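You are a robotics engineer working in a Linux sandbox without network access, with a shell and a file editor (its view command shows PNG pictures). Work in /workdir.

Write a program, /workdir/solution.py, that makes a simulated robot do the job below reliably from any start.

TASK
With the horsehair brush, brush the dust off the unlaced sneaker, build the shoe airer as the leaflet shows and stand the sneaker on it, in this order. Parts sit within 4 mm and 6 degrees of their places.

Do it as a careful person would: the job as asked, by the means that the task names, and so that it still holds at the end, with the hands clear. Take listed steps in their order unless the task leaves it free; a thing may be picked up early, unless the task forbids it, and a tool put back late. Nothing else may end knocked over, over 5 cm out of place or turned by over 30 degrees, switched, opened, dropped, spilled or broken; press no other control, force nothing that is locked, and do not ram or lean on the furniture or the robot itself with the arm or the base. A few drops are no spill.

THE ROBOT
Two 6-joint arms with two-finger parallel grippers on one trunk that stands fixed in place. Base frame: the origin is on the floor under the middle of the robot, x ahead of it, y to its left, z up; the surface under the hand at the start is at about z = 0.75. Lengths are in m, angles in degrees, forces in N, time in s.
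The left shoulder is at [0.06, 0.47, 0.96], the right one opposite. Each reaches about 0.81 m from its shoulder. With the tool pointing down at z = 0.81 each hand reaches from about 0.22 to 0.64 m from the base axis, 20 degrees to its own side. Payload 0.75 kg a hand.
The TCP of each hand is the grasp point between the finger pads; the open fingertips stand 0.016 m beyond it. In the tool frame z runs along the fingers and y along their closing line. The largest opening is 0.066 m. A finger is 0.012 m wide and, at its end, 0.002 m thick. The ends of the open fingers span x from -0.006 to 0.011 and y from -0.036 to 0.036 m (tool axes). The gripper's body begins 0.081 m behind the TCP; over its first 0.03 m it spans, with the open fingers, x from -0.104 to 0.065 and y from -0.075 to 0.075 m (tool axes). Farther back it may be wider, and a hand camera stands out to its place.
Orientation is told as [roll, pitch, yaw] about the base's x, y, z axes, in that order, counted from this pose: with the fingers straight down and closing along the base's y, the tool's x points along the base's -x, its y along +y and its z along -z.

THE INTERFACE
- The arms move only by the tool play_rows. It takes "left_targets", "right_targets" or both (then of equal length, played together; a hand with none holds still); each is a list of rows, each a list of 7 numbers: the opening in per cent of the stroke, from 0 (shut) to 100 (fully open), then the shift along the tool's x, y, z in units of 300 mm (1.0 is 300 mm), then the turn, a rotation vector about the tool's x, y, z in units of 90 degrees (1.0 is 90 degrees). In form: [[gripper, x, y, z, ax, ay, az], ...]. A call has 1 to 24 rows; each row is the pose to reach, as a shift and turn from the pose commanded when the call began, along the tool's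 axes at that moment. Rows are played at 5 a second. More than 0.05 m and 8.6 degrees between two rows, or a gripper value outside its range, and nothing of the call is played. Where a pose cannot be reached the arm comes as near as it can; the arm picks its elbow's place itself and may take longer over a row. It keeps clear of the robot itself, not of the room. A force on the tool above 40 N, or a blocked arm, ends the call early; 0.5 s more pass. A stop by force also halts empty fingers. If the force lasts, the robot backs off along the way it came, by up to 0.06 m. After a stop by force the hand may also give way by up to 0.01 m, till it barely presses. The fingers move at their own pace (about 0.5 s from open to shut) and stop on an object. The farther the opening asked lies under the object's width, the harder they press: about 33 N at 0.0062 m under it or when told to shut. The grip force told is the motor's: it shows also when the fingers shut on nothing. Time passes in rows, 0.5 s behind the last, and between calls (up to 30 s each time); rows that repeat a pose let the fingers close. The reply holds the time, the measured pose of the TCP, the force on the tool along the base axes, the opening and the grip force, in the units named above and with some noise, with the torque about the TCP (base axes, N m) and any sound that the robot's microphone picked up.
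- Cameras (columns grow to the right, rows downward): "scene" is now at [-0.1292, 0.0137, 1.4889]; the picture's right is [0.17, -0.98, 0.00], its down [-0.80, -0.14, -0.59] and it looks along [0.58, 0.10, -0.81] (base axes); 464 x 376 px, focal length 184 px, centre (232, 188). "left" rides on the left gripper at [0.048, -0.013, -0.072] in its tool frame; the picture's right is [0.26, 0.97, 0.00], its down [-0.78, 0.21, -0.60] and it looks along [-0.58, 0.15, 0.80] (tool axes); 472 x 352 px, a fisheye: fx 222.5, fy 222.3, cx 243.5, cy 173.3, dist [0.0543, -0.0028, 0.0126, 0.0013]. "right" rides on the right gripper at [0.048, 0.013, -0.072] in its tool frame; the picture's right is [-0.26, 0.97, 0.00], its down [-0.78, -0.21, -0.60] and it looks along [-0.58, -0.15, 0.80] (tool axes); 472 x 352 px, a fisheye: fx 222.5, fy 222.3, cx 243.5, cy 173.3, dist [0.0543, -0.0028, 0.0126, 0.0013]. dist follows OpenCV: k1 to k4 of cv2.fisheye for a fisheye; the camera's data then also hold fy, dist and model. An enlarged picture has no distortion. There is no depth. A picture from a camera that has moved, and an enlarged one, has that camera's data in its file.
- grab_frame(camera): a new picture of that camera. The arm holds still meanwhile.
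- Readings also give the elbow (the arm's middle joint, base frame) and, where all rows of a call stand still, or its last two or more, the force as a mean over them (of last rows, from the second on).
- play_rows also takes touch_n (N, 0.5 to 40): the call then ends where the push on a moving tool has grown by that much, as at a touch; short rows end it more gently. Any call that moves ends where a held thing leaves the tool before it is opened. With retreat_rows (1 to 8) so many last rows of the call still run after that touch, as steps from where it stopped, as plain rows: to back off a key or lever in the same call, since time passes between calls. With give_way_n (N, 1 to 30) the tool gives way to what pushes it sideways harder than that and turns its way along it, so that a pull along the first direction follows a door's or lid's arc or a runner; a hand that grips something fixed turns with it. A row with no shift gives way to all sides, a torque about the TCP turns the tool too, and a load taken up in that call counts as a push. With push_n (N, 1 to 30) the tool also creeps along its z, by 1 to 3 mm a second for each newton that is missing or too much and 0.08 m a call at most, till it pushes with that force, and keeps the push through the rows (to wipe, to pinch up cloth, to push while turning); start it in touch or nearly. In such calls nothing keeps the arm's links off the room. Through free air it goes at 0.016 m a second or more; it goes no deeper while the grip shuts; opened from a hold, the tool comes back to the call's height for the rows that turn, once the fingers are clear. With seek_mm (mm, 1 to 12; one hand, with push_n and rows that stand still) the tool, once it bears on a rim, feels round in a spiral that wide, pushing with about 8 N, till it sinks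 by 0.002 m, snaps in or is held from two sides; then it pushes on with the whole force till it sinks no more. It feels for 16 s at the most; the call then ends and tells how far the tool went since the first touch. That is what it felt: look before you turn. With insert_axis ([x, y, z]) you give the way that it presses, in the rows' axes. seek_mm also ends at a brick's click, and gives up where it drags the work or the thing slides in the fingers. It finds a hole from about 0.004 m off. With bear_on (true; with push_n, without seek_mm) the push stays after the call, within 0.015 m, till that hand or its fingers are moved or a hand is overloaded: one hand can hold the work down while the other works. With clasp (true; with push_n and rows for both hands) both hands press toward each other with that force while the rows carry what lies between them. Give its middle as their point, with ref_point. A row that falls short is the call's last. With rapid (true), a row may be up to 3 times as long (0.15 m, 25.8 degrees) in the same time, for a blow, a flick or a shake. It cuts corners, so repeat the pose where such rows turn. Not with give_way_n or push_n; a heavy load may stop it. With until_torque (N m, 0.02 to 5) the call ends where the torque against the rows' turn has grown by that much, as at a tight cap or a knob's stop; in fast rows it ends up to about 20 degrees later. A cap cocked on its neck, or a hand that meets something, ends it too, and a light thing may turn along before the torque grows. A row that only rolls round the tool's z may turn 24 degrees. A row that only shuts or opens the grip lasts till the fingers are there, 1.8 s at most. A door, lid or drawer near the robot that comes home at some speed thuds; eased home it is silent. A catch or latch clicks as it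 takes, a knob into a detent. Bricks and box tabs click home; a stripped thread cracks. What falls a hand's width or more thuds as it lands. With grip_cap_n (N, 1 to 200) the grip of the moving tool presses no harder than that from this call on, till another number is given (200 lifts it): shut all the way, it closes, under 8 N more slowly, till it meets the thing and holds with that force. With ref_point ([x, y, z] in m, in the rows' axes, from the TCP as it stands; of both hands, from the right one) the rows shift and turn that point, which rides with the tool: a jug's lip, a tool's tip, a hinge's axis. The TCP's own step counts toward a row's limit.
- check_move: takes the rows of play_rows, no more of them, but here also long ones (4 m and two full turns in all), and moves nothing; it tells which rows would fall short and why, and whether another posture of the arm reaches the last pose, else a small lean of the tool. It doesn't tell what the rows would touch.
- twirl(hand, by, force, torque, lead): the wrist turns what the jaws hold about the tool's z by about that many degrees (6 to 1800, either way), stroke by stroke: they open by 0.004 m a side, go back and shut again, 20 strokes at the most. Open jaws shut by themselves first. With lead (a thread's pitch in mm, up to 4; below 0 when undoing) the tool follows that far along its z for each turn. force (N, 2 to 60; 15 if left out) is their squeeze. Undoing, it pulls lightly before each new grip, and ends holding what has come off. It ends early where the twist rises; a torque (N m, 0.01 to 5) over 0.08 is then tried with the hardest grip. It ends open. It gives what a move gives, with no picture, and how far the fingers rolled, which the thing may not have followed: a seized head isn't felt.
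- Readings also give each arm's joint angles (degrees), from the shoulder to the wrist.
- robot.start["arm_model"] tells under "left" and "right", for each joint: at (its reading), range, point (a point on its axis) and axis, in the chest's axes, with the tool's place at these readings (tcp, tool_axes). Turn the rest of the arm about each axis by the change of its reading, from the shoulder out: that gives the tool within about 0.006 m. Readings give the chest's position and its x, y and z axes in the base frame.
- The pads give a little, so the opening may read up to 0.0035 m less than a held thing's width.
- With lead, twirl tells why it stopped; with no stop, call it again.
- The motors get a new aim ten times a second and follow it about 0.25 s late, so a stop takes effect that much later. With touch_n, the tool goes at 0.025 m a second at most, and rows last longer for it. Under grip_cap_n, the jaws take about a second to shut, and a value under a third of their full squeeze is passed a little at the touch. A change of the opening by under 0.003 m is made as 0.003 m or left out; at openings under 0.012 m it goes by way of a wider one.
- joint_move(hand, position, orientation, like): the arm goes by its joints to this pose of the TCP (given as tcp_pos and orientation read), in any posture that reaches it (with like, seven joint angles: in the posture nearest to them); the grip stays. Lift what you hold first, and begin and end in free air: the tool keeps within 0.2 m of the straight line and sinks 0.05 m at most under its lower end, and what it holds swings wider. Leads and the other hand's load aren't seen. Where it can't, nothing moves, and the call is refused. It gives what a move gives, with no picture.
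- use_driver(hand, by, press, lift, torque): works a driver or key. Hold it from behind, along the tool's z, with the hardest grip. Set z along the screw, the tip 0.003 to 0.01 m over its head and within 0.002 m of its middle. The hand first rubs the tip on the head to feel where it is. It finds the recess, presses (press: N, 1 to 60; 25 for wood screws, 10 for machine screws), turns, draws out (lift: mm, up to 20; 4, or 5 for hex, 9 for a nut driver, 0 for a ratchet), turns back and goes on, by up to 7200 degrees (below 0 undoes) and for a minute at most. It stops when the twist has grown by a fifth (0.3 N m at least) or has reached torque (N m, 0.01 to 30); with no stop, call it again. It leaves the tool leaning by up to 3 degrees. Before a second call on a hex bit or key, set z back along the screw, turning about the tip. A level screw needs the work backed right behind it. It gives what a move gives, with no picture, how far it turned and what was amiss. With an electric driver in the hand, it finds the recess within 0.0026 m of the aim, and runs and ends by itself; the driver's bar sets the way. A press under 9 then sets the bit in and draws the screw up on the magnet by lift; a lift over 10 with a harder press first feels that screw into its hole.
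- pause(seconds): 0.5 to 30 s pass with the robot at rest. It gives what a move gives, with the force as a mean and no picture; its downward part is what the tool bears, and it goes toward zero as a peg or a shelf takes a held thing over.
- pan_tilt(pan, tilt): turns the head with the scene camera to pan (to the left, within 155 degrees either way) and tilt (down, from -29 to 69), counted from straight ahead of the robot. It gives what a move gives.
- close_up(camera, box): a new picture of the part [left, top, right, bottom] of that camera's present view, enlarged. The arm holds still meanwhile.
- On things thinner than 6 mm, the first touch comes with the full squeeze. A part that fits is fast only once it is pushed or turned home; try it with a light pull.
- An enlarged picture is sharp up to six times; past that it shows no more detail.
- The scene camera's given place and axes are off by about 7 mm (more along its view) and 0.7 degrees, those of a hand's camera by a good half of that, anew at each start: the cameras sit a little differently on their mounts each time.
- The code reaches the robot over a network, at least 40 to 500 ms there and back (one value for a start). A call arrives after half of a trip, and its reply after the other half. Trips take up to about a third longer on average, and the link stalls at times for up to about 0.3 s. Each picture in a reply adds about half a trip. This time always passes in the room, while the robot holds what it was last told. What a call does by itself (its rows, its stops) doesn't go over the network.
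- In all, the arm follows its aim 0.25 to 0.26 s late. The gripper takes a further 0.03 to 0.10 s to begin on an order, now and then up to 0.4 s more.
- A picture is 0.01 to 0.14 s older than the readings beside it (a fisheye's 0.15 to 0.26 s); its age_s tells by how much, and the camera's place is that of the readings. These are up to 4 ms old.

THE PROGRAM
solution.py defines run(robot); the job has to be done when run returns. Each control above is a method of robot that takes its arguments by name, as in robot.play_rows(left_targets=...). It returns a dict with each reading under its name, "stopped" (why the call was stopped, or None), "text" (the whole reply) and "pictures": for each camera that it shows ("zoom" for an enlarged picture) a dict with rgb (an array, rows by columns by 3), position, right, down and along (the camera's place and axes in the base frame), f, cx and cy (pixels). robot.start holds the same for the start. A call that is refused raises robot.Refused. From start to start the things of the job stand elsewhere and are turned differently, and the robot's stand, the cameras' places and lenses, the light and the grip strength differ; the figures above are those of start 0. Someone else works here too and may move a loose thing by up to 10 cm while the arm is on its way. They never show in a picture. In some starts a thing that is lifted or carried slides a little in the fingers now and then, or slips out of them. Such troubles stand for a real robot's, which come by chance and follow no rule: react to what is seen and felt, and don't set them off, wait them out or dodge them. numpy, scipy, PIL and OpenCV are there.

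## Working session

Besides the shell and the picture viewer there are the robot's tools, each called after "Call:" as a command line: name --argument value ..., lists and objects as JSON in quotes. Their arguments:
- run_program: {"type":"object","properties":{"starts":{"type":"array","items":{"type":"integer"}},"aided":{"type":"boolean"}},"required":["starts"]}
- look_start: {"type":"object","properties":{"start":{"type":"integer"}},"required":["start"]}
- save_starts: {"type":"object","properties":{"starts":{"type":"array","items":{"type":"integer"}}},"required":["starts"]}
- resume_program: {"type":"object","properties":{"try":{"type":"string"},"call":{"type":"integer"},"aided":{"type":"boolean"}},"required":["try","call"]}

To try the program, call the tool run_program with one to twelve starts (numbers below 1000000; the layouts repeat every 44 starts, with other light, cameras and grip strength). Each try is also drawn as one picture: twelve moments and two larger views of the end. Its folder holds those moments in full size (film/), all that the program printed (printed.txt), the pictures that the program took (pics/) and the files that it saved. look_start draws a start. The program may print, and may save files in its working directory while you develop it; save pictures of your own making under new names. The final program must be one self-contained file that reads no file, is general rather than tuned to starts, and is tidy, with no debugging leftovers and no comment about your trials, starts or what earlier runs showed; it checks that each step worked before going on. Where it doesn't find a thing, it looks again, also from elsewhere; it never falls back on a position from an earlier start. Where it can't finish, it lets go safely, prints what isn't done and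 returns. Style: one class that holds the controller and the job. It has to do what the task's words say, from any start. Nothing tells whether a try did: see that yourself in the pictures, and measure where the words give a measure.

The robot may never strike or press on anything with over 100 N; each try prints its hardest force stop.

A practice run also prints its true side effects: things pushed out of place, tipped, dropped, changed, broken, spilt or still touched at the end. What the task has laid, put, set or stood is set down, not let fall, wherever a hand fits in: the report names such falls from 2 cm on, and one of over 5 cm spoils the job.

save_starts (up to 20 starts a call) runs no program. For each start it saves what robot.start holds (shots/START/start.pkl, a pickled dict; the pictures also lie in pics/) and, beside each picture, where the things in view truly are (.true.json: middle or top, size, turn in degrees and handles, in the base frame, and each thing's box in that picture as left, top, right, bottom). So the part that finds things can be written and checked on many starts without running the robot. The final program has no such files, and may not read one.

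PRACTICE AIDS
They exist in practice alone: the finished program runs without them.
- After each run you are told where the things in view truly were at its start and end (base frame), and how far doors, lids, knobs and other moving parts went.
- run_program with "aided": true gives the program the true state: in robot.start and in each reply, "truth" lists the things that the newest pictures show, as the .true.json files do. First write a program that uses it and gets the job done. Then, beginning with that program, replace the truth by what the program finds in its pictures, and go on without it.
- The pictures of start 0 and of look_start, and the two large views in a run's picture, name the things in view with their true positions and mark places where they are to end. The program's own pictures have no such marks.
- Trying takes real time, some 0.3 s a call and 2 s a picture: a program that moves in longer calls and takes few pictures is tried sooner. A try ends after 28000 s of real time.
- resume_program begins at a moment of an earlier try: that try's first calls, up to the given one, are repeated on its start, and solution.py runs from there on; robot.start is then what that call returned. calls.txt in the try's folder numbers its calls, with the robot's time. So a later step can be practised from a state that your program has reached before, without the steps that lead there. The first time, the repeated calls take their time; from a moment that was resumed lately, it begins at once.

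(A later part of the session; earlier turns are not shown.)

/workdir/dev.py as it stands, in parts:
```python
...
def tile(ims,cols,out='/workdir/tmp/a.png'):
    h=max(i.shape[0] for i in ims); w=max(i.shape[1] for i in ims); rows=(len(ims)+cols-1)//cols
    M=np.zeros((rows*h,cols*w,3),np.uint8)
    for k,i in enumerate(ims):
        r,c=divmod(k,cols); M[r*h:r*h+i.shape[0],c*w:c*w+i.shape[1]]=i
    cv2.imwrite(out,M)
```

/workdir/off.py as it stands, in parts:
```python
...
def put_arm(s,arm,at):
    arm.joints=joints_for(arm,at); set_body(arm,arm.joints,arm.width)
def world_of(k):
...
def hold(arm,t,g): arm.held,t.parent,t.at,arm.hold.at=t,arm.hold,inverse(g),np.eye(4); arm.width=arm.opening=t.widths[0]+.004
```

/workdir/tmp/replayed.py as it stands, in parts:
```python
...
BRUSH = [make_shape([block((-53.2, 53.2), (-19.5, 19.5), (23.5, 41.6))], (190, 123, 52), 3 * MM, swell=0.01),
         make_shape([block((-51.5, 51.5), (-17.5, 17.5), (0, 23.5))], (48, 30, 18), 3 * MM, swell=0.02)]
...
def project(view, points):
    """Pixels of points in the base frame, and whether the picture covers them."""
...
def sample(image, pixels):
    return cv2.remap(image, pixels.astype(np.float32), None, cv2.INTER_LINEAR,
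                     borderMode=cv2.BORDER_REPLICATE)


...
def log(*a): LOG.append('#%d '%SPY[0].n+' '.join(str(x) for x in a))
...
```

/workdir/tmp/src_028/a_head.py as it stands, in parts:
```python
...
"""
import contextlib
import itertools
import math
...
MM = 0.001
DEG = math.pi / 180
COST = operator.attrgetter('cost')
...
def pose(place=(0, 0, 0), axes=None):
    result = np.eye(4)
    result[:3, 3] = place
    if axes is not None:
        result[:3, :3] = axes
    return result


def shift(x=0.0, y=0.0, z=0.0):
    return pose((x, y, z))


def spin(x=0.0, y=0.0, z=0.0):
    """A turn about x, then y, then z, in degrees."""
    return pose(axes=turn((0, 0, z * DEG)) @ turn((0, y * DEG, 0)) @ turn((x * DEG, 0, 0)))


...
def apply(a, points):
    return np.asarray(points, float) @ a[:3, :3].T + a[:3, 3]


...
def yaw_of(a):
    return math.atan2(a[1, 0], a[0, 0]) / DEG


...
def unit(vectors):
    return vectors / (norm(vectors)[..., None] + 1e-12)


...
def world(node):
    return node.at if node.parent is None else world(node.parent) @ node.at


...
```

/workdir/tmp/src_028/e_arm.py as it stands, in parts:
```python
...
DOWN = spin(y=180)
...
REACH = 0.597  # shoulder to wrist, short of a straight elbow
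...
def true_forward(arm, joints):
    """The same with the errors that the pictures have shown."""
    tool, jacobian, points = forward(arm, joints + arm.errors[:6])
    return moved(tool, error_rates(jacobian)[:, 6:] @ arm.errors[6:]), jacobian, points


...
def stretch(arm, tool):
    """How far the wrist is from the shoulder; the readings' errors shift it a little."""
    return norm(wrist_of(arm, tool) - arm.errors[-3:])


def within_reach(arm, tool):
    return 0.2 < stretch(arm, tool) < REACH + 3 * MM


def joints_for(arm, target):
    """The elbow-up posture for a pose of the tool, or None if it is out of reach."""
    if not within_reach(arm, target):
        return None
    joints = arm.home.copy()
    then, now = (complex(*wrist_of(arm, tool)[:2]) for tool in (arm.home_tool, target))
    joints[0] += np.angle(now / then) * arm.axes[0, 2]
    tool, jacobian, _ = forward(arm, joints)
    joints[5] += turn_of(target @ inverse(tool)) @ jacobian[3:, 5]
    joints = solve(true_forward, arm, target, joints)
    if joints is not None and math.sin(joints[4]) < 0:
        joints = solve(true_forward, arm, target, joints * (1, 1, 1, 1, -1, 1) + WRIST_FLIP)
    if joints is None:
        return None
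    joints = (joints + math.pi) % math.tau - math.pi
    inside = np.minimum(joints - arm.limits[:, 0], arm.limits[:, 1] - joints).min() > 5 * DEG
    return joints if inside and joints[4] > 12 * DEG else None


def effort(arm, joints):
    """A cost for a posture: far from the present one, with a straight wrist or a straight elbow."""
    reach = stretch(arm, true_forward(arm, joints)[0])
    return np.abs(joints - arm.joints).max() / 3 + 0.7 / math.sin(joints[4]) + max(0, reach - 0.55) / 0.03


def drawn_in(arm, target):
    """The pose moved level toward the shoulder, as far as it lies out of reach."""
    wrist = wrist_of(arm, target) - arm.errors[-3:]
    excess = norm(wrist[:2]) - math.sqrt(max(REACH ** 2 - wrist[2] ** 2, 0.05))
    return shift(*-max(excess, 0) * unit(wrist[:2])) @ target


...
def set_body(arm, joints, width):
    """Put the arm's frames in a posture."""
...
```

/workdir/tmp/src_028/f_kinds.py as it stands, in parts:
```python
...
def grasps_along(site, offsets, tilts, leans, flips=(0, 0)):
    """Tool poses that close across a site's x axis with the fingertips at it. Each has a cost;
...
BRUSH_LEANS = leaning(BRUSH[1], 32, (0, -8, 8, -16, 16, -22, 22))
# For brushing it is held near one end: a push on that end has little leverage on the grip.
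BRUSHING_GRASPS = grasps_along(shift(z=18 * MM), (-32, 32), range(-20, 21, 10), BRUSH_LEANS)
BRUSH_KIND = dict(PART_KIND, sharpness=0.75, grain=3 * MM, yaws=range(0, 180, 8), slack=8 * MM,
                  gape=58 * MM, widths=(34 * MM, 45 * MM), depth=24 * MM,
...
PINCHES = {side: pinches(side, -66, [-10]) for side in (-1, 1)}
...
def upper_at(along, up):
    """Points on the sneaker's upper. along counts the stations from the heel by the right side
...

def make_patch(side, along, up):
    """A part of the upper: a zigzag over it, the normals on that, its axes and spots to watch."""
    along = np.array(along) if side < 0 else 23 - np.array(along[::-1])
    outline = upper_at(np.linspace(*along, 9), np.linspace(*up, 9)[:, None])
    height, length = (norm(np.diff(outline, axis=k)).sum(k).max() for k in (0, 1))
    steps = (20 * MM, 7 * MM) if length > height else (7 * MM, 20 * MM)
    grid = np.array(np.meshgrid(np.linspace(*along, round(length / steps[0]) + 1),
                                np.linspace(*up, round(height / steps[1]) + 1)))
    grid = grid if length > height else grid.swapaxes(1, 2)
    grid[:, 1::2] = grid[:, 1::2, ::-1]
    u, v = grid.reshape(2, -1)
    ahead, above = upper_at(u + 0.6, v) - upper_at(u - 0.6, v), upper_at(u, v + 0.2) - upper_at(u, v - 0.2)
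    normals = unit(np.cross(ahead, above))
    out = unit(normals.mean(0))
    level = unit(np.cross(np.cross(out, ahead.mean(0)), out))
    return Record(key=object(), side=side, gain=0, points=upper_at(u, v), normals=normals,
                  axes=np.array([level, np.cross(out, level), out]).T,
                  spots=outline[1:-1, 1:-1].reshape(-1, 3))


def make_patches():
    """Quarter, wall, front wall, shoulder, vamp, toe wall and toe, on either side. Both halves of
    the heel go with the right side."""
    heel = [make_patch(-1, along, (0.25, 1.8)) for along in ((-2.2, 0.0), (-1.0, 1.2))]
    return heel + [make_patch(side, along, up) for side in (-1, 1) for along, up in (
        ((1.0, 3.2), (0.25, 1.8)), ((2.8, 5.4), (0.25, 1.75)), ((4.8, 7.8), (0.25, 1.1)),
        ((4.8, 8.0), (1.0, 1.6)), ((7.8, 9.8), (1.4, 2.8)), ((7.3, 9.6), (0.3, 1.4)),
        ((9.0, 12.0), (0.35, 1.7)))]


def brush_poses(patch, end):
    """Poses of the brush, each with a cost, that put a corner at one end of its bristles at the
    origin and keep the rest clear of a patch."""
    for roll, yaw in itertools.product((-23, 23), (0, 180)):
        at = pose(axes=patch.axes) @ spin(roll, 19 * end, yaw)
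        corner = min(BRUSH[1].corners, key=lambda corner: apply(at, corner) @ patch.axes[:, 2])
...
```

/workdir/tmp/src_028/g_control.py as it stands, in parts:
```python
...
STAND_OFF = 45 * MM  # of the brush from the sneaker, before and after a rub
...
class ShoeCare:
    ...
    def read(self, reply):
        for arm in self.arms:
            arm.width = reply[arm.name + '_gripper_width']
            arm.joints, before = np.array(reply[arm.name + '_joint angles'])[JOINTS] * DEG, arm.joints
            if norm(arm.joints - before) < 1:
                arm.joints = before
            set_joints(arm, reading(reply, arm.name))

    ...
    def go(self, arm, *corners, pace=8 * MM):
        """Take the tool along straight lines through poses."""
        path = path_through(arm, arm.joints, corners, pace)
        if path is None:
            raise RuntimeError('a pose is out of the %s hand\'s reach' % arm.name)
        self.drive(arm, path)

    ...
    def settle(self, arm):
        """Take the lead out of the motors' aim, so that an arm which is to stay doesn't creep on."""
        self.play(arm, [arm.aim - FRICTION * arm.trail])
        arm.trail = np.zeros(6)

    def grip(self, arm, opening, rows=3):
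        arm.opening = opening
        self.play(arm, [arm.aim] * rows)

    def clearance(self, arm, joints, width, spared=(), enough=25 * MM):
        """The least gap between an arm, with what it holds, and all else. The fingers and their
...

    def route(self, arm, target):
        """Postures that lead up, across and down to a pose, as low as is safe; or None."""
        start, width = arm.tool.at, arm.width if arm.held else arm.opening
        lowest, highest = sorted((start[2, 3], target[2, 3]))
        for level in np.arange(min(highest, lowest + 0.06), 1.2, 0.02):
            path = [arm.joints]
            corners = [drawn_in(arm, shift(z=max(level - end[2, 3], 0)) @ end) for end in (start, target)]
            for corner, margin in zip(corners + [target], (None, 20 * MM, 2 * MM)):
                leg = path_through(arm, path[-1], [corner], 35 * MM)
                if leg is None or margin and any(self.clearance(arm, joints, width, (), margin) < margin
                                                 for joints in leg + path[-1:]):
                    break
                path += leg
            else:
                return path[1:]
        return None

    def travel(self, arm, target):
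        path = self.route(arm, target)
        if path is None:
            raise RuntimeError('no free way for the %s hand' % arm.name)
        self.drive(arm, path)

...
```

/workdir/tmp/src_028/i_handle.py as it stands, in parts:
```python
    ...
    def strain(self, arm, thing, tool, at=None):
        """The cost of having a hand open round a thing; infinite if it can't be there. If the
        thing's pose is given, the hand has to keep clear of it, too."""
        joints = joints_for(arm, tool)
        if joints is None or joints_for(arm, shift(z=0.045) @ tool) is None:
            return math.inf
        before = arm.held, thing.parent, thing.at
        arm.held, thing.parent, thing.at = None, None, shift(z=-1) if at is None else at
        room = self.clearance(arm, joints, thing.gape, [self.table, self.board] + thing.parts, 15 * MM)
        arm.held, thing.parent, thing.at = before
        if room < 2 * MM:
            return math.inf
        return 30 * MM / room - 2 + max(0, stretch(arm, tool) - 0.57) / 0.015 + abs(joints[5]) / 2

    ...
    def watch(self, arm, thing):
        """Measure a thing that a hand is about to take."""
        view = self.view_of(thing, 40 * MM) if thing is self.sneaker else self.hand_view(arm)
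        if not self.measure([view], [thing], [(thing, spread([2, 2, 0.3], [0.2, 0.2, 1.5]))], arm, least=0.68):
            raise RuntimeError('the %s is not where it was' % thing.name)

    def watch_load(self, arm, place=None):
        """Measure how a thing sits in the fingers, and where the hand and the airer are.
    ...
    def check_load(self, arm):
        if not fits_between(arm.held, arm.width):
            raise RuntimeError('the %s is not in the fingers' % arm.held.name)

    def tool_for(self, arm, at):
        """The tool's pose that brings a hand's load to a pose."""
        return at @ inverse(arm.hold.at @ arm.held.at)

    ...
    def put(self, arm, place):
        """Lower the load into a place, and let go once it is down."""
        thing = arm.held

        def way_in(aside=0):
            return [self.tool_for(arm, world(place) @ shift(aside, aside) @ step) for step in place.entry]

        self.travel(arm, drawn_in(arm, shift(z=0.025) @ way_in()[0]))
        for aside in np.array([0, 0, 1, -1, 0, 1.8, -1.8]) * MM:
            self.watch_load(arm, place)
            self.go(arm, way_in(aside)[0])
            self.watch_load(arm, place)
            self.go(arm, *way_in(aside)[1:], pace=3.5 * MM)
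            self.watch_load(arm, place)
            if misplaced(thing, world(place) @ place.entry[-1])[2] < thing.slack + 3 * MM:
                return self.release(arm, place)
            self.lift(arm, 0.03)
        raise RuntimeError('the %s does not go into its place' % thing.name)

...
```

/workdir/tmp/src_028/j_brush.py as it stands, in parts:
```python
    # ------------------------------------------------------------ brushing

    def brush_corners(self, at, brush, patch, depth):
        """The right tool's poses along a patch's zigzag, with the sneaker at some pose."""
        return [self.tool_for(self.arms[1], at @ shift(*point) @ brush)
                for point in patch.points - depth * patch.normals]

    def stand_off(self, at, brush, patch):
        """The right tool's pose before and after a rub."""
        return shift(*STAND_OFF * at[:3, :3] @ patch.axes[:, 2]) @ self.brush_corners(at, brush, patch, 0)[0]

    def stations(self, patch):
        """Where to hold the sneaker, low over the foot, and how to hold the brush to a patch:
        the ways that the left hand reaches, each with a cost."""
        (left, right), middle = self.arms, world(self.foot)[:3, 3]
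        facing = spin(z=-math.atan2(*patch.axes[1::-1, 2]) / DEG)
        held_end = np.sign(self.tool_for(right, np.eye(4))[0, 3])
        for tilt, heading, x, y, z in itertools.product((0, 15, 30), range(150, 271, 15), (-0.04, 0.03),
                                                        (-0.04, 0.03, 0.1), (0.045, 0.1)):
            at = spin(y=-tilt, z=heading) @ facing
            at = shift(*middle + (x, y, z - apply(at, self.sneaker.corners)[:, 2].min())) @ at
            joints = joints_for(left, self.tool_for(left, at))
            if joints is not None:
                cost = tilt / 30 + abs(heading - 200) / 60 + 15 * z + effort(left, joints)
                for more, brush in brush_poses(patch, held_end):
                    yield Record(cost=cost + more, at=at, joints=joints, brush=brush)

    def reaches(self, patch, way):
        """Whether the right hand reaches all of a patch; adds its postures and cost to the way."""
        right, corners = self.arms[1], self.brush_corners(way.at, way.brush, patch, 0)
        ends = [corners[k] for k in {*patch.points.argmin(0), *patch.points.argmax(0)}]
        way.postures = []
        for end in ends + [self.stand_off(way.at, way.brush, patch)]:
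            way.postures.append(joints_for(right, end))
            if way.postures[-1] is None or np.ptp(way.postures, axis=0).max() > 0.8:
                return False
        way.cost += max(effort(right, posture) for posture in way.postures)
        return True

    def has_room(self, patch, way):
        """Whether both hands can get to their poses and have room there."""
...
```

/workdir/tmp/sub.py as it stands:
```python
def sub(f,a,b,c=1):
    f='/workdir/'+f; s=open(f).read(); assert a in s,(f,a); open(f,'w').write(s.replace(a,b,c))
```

```bash
cd /workdir; cat > tmp/e.py <<'E'
from sub import sub
import re
f='/workdir/src/f_kinds.py'; s=open(f).read()
a=s.index('def make_patch(side'); 
s=s[:a]+'''def make_patch(side, along, up):
    """A part of the upper: a zigzag of lengthwise strokes up it and down again, its axes (along,
    up and out), and spots to watch."""
    along = np.array(along) if side < 0 else 23 - np.array(along[::-1])
    u, v = along.mean(), np.mean(up)
    ahead = unit(upper_at(u + 0.7, v) - upper_at(u - 0.7, v))
    out = unit(np.cross(ahead, upper_at(u, v + 0.45) - upper_at(u, v - 0.45)))
    heights = np.interp(range(12), (0, 5.5, 11), (*up, up[0]))
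    shares = np.linspace(-0.1, 1.1, 8)
    return Record(key=object(), side=side, gain=0, points=upper_at(np.tile(along, 6), heights),
                  axes=np.array([ahead, np.cross(out, ahead), out]).T,
                  spots=upper_at(along[0] + shares * np.ptp(along), up[0] + shares[:, None] * np.ptp(up)))


def make_patches():
    """Two rows of patches from heel to toe on either side. All of the heel goes with the right."""
    low, high = (0.3, 0.85), (1.3, 1.8)
    heel = [make_patch(-1, along, up) for along in ((-2.3, -0.9), (-0.1, 1.3)) for up in (low, high)]
    return heel + [make_patch(side, along, up) for side in (-1, 1) for along, up in (
        ((2.1, 3.1), low), ((2.1, 3.1), high), ((3.75, 4.55), low), ((3.75, 4.55), high),
        ((5.2, 6.0), low), ((6.65, 7.4), low), ((8.05, 8.9), (0.35, 1.0)), ((9.45, 10.5), (0.45, 1.3)),
        ((5.1, 5.8), (1.3, 1.75)), ((6.25, 6.95), (1.3, 1.7)), ((7.3, 8.05), (1.4, 1.75)),
        ((8.2, 9.3), (1.85, 2.5)))]


def brush_poses(patch, end):
    """Poses of the brush across a patch's strokes, with a corner at one end of its bristles at the
    origin and the rest slanting away. Strokes along the brush would turn it in the fingers."""
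    for roll in (-23, 23):
        at = pose(axes=patch.axes) @ spin(roll, 19 * end, 90 * end)
        corner = min(BRUSH[1].corners, key=lambda corner: apply(at, corner) @ patch.axes[:, 2])
        yield at @ shift(*-corner)


'''
open(f,'w').write(s)
sub('src/f_kinds.py','''# For brushing it is held near one end: a push on that end has little leverage on the grip.
BRUSHING_GRASPS = grasps_along(shift(z=18 * MM), (-32, 32), range(-20, 21, 10), BRUSH_LEANS)
''','''# For brushing it is held at the end that works, where a push has no leverage on the grip. Its
# other end is on the camera's side.
BRUSHING_GRASPS = [grasp for grasp in grasps_along(shift(z=18 * MM), (-38, 38), (-10, 0, 10), BRUSH_LEANS)
                   if grasp.at[0, 0] * grasp.at[0, 3] < 0]
''')
f='/workdir/src/j_brush.py'
open(f,'w').write('''    # ------------------------------------------------------------ brushing

    def brush_corners(self, at, brush, patch, depth):
        """The right tool's poses along a patch's zigzag, with the sneaker at some pose."""
        return [self.tool_for(self.arms[1], at @ shift(*point) @ brush)
                for point in patch.points - depth * patch.axes[:, 2]]

    def stations(self, patch):
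        """Where to hold the sneaker, low over the foot, and how to hold the brush to a patch:
        the ways that the left hand reaches, each with a cost."""
        (left, right), middle = self.arms, world(self.foot)[:3, 3]
        facing = spin(z=-math.atan2(*patch.axes[1::-1, 2]) / DEG)
        held_end = np.sign(self.tool_for(right, np.eye(4))[0, 3])
        for tilt, heading, x, y, z in itertools.product((0, 15, 30), range(150, 286, 15), (-0.04, 0.03),
                                                        (-0.04, 0.03, 0.1), (0.045, 0.075, 0.11)):
            at = spin(y=-tilt, z=heading) @ facing
            at = shift(*middle + (x, y, z - apply(at, self.sneaker.corners)[:, 2].min())) @ at
            joints = joints_for(left, self.tool_for(left, at))
            if joints is not None:
                cost = tilt / 30 + abs(heading - 210) / 90 + 15 * z + effort(left, joints)
                for brush in brush_poses(patch, held_end):
                    yield Record(key=object(), cost=cost, at=at, joints=joints, brush=brush, postures=[])

    def reaches(self, patch, way):
        """Whether the right hand reaches all of a patch; adds its postures and cost to the way."""
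        right = self.arms[1]
        for depth, corner in ((15 * MM, 0), (15 * MM, 5), (-STAND_OFF, 0)):
            way.postures.append(joints_for(right, self.brush_corners(way.at, way.brush, patch, depth)[corner]))
            if way.postures[-1] is None or np.ptp(way.postures, axis=0).max() > 0.6:
                return False
        way.cost += max(effort(right, posture) for posture in way.postures) - 1
        return True

    def has_room(self, patch, way):
        """Whether both hands can get to their poses and have room there."""
        left, right = self.arms
        if self.clearance(left, way.joints, left.width) < 15 * MM:
            return False
        set_body(left, way.joints, left.width)
        free = (all(self.clearance(right, posture, right.width, self.sneaker.parts) > 10 * MM
                    for posture in way.postures)
                and self.route(right, true_forward(right, way.postures[-1])[0], 10 * MM))
        set_body(left, left.joints, left.width)
        return free and self.route(left, self.tool_for(left, way.at))

    def station(self, patch):
        """The easiest way to have both hands at a patch."""
        ways = sorted(self.stations(patch), key=COST)
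        while ways:
            way = ways.pop(0)
            if way.postures:
                if self.has_room(patch, way):
                    return way
            elif self.reaches(patch, way):
                bisect.insort(ways, way, key=COST)
        raise RuntimeError('the brush does not reach a part of the sneaker')

    def rub(self, patch, brush, depth):
        """Run the bristles to and fro over a patch, then take the brush away."""
        right, at = self.arms[1], world(self.sneaker)
        clear = self.brush_corners(at, brush, patch, -STAND_OFF)[0]
        self.travel(right, clear)
        self.check_load(right)
        self.go(right, *self.brush_corners(at, brush, patch, depth), clear, pace=14 * MM)
        self.rest_brush()

    def rest_brush(self):
        right = self.arms[1]
        self.travel(right, drawn_in(right, world(self.board) @ shift(-0.02, -0.31, 0.17) @ DOWN))
        self.watch_load(right)

    def hues(self, patch):
        """How blue the spots of a patch look; not a number where they don't show plain leather.
        The dust is beige, so this grows as it comes off."""
        view = self.watch_load(self.arms[0])
        colours = np.log(cv2.GaussianBlur(view.rgb, (0, 0), 1.5) + 1)
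        hues, square = colours[..., 2] - colours[..., 0], np.ones((7, 7))
        steep = cv2.morphologyEx(np.dstack([hues, colours[..., 1] / 4]), cv2.MORPH_GRADIENT, square)
        hues[(steep.max(2) > 0.07) | (view.rgb.mean(2) < 70)] = np.nan
        return sample(hues, project(view, apply(world(self.sneaker), patch.spots))[0])

    def clean(self, patch):
        """Brush a patch, each time more firmly, till its hue has changed and changes no more."""
        left, way = self.arms[0], self.station(patch)
        self.travel(left, self.tool_for(left, way.at))
        self.settle(left)
        hues = self.hues(patch)
        for depth in (8, 10, 13, 16):
            self.rub(patch, way.brush, depth * MM)
            before, hues = hues, self.hues(patch)
            changes = (hues - before)[np.isfinite(hues - before)]
            change = np.median(changes) if len(changes) > 5 else 0
            patch.gain += change
            if patch.gain > 0.007 and change < 0.004:
                break
        self.dusty.remove(patch)

''')
sub('src/a_head.py','import contextlib\n','import bisect\nimport contextlib\n')
sub('src/g_control.py','''    def route(self, arm, target):
        """Postures that lead up, across and down to a pose, as low as is safe; or None."""''','''    def route(self, arm, target, spare=0):
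        """Postures that lead up, across and down to a pose, as low as is safe; or None."""''')
sub('src/g_control.py','(None, 20 * MM, 2 * MM)','(None, 20 * MM + spare, 2 * MM + spare)')
sub('src/e_arm.py','''    """A cost for a posture: far from the present one, with a straight wrist or a straight elbow."""
    reach = stretch(arm, true_forward(arm, joints)[0])
    return np.abs(joints - arm.joints).max() / 3 + 0.7 / math.sin(joints[4]) + max(0, reach - 0.55) / 0.03
''','''    """A cost for a posture: far from the present one, near a joint's limit, with a straight wrist
    or a straight elbow."""
    reach = stretch(arm, true_forward(arm, joints)[0])
    return (np.abs(joints - arm.joints).max() / 3 + max(0, 25 - leeway(arm, joints) / DEG) / 5
            + 0.7 / math.sin(joints[4]) + max(0, reach - 0.55) / 0.02)
''')
sub('src/e_arm.py','''def within_reach(arm, tool):
    return 0.2 < stretch(arm, tool) < REACH + 3 * MM


def joints_for(arm, target):
    """The elbow-up posture for a pose of the tool, or None if it is out of reach."""
    if not within_reach(arm, target):
        return None
''','''def within_reach(arm, tool):
    """Whether a pose may be planned for; the last millimetres are kept for corrections."""
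    return stretch(arm, tool) < REACH + 3 * MM


def leeway(arm, joints):
    return np.minimum(joints - arm.limits[:, 0], arm.limits[:, 1] - joints).min()


def joints_for(arm, target):
    """The elbow-up posture for a pose of the tool, or None if it is out of reach."""
    if not 0.2 < stretch(arm, target) < REACH + 7 * MM:
        return None
''')
sub('src/e_arm.py','''    inside = np.minimum(joints - arm.limits[:, 0], arm.limits[:, 1] - joints).min() > 5 * DEG
    return joints if inside and joints[4] > 12 * DEG else None''','''    return joints if leeway(arm, joints) > 3 * DEG and joints[4] > 12 * DEG else None''')
sub('src/i_handle.py','''        joints = joints_for(arm, tool)
        if joints is None or joints_for(arm, shift(z=0.045) @ tool) is None:
            return math.inf
''','''        above = shift(z=0.045) @ tool
        joints = joints_for(arm, tool) if within_reach(arm, tool) and within_reach(arm, above) else None
        if joints is None or leeway(arm, joints) < 6 * DEG or joints_for(arm, above) is None:
            return math.inf
''')
sub('src/i_handle.py','< thing.slack + 3 * MM:','< 1.8 * thing.slack:')
E
PYTHONPATH=tmp python3 tmp/e.py; python3 --version; cat > tmp/st.py <<'E'
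# feasibility of stations: layouts x sides x brush grasps
from ld import *
import itertools
for k in eval(sys.argv[1]):
  for side in eval(sys.argv[2]):
    for tilt in eval(sys.argv[3]):
        s=world_of(k); L,R=s.arms; K=s.sneaker; t0=time.process_time()
        g=grasps_along(shift(z=18*MM),[38],[tilt],[])[0]; hold(R,s.brush,g.at); put_arm(s,R,drawn_in(R,world(s.board)@shift(-.02,-.31,.17)@DOWN))
        pg=min(PINCHES[-side],key=COST); hold(L,K,pg.at); put_arm(s,L,drawn_in(L,s.tool_for(L,world(s.board)@shift(.15,.2,.09)@spin(z=90*side))))
        out=[]
        for p in [p for p in s.patches if p.side==side]:
            try:
                w=s.station(p); L.joints=w.joints; set_body(L,L.joints,L.width); z=true_forward(R,w.postures[0])[0]
                out.append('%.1f(y%.0f t%.0f z%.0f e%.0f)'%(w.cost,yaw_of(w.at),math.acos(min(1,w.at[2,2]))/DEG,apply(w.at,K.corners)[:,2].min()/MM-756,math.asin(-z[2,2])/DEG))
            except RuntimeError: out.append('FAIL')
        print(k,'side',side,'tilt',tilt,' '.join(out),'%.0fs'%(time.process_time()-t0),flush=True)
E
cat tmp/r0.txt tmp/r1.txt; timeout 550 ./py tmp/st.py "[3]" "[-1,1]" "[0]"
```

```text
Python 3.13.15Traceback (most recent call last):
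  File "/workdir/tmp/st.py", line 7, in <module>
    s=world_of(k); L,R=s.arms; K=s.sneaker; t0=time.process_time()
  File "/workdir/off.py", line 10, in world_of
    r=R0(); r.start=pickle.load(open(f'/workdir/shots/{k}/start.pkl','rb')); SPY[0]=r; s=ShoeCare(r); T={}
                                                                                         ~~~~~~~~^^^
  File "/workdir/tmp/offsrc.py", line 898, in __init__
    self.patches = make_patches()
                   ~~~~~~~~~~~~^^
  File "/workdir/tmp/offsrc.py", line 854, in make_patches
    heel = [make_patch(-1, along, up) for along in ((-2.3, -0.9), (-0.1, 1.3)) for up in (low, high)]
            ~~~~~~~~~~^^^^^^^^^^^^^^^
  File "/workdir/tmp/offsrc.py", line 842, in make_patch
    ahead = unit(upper_at(u + 0.7, v) - upper_at(u - 0.7, v))
                 ~~~~~~~~^^^^^^^^^^^^
  File "/workdir/tmp/offsrc.py", line 833, in upper_at
    return np.stack([ndimage.map_coordinates(grid[..., k], np.broadcast_arrays(up, along), order=1,
                     ~~~~~~~~~~~~~~~~~~~~~~~^^^^^^^^^^^^^^^^^^^^^^^^^^^^^^^^^^^^^^^^^^^^^^^^^^^^^^^
                                             mode='grid-wrap') for k in range(3)], -1)
                                             ^^^^^^^^^^^^^^^^^
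    raise RuntimeError('input and output rank must be > 0')
RuntimeError: input and output rank must be > 0
```

```bash
cd /workdir; ls; wc -l src/*; cat tmp/r0.txt tmp/r1.txt | tail -20; cat src/j_brush.py
```

```text
__pycache__
dev.py
dims.py
ev
last
ld.py
mk.sh
mock.py
mocks.sh
mont.py
off.py
old
pho.py
pics
py
replay.py
runs
shots
solution.py
src
start0
tmp
unwrap.py
wrap.py
x1.py
x2.py
  123 src/a_head.py
   92 src/b_shapes.py
   90 src/c_parts.py
  241 src/d_fit.py
  189 src/e_arm.py
  135 src/f_kinds.py
  140 src/g_control.py
  171 src/h_see.py
  223 src/i_handle.py
   97 src/j_brush.py
  123 src/k_job.py
    4 src/z_run.py
 1628 total
    # ------------------------------------------------------------ brushing

    def brush_corners(self, at, brush, patch, depth):
        """The right tool's poses along a patch's zigzag, with the sneaker at some pose."""
        return [self.tool_for(self.arms[1], at @ shift(*point) @ brush)
                for point in patch.points - depth * patch.axes[:, 2]]

    def stations(self, patch):
        """Where to hold the sneaker, low over the foot, and how to hold the brush to a patch:
        the ways that the left hand reaches, each with a cost."""
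        (left, right), middle = self.arms, world(self.foot)[:3, 3]
        facing = spin(z=-math.atan2(*patch.axes[1::-1, 2]) / DEG)
        held_end = np.sign(self.tool_for(right, np.eye(4))[0, 3])
        for tilt, heading, x, y, z in itertools.product((0, 15, 30), range(150, 286, 15), (-0.04, 0.03),
                                                        (-0.04, 0.03, 0.1), (0.045, 0.075, 0.11)):
            at = spin(y=-tilt, z=heading) @ facing
            at = shift(*middle + (x, y, z - apply(at, self.sneaker.corners)[:, 2].min())) @ at
            joints = joints_for(left, self.tool_for(left, at))
            if joints is not None:
                cost = tilt / 30 + abs(heading - 210) / 90 + 15 * z + effort(left, joints)
                for brush in brush_poses(patch, held_end):
                    yield Record(key=object(), cost=cost, at=at, joints=joints, brush=brush, postures=[])

    def reaches(self, patch, way):
        """Whether the right hand reaches all of a patch; adds its postures and cost to the way."""
        right = self.arms[1]
        for depth, corner in ((15 * MM, 0), (15 * MM, 5), (-STAND_OFF, 0)):
            way.postures.append(joints_for(right, self.brush_corners(way.at, way.brush, patch, depth)[corner]))
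            if way.postures[-1] is None or np.ptp(way.postures, axis=0).max() > 0.6:
                return False
        way.cost += max(effort(right, posture) for posture in way.postures) - 1
        return True

    def has_room(self, patch, way):
        """Whether both hands can get to their poses and have room there."""
        left, right = self.arms
        if self.clearance(left, way.joints, left.width) < 15 * MM:
            return False
        set_body(left, way.joints, left.width)
        free = (all(self.clearance(right, posture, right.width, self.sneaker.parts) > 10 * MM
                    for posture in way.postures)
                and self.route(right, true_forward(right, way.postures[-1])[0], 10 * MM))
        set_body(left, left.joints, left.width)
        return free and self.route(left, self.tool_for(left, way.at))

    def station(self, patch):
        """The easiest way to have both hands at a patch."""
        ways = sorted(self.stations(patch), key=COST)
        while ways:
            way = ways.pop(0)
            if way.postures:
                if self.has_room(patch, way):
                    return way
            elif self.reaches(patch, way):
                bisect.insort(ways, way, key=COST)
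        raise RuntimeError('the brush does not reach a part of the sneaker')

    def rub(self, patch, brush, depth):
        """Run the bristles to and fro over a patch, then take the brush away."""
        right, at = self.arms[1], world(self.sneaker)
        clear = self.brush_corners(at, brush, patch, -STAND_OFF)[0]
        self.travel(right, clear)
        self.check_load(right)
        self.go(right, *self.brush_corners(at, brush, patch, depth), clear, pace=14 * MM)
        self.rest_brush()

    def rest_brush(self):
        right = self.arms[1]
        self.travel(right, drawn_in(right, world(self.board) @ shift(-0.02, -0.31, 0.17) @ DOWN))
        self.watch_load(right)

    def hues(self, patch):
        """How blue the spots of a patch look; not a number where they don't show plain leather.
        The dust is beige, so this grows as it comes off."""
        view = self.watch_load(self.arms[0])
        colours = np.log(cv2.GaussianBlur(view.rgb, (0, 0), 1.5) + 1)
        hues, square = colours[..., 2] - colours[..., 0], np.ones((7, 7))
        steep = cv2.morphologyEx(np.dstack([hues, colours[..., 1] / 4]), cv2.MORPH_GRADIENT, square)
        hues[(steep.max(2) > 0.07) | (view.rgb.mean(2) < 70)] = np.nan
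        return sample(hues, project(view, apply(world(self.sneaker), patch.spots))[0])

    def clean(self, patch):
        """Brush a patch, each time more firmly, till its hue has changed and changes no more."""
        left, way = self.arms[0], self.station(patch)
        self.travel(left, self.tool_for(left, way.at))
        self.settle(left)
        hues = self.hues(patch)
        for depth in (8, 10, 13, 16):
            self.rub(patch, way.brush, depth * MM)
            before, hues = hues, self.hues(patch)
            changes = (hues - before)[np.isfinite(hues - before)]
            change = np.median(changes) if len(changes) > 5 else 0
            patch.gain += change
            if patch.gain > 0.007 and change < 0.004:
                break
        self.dusty.remove(patch)
```

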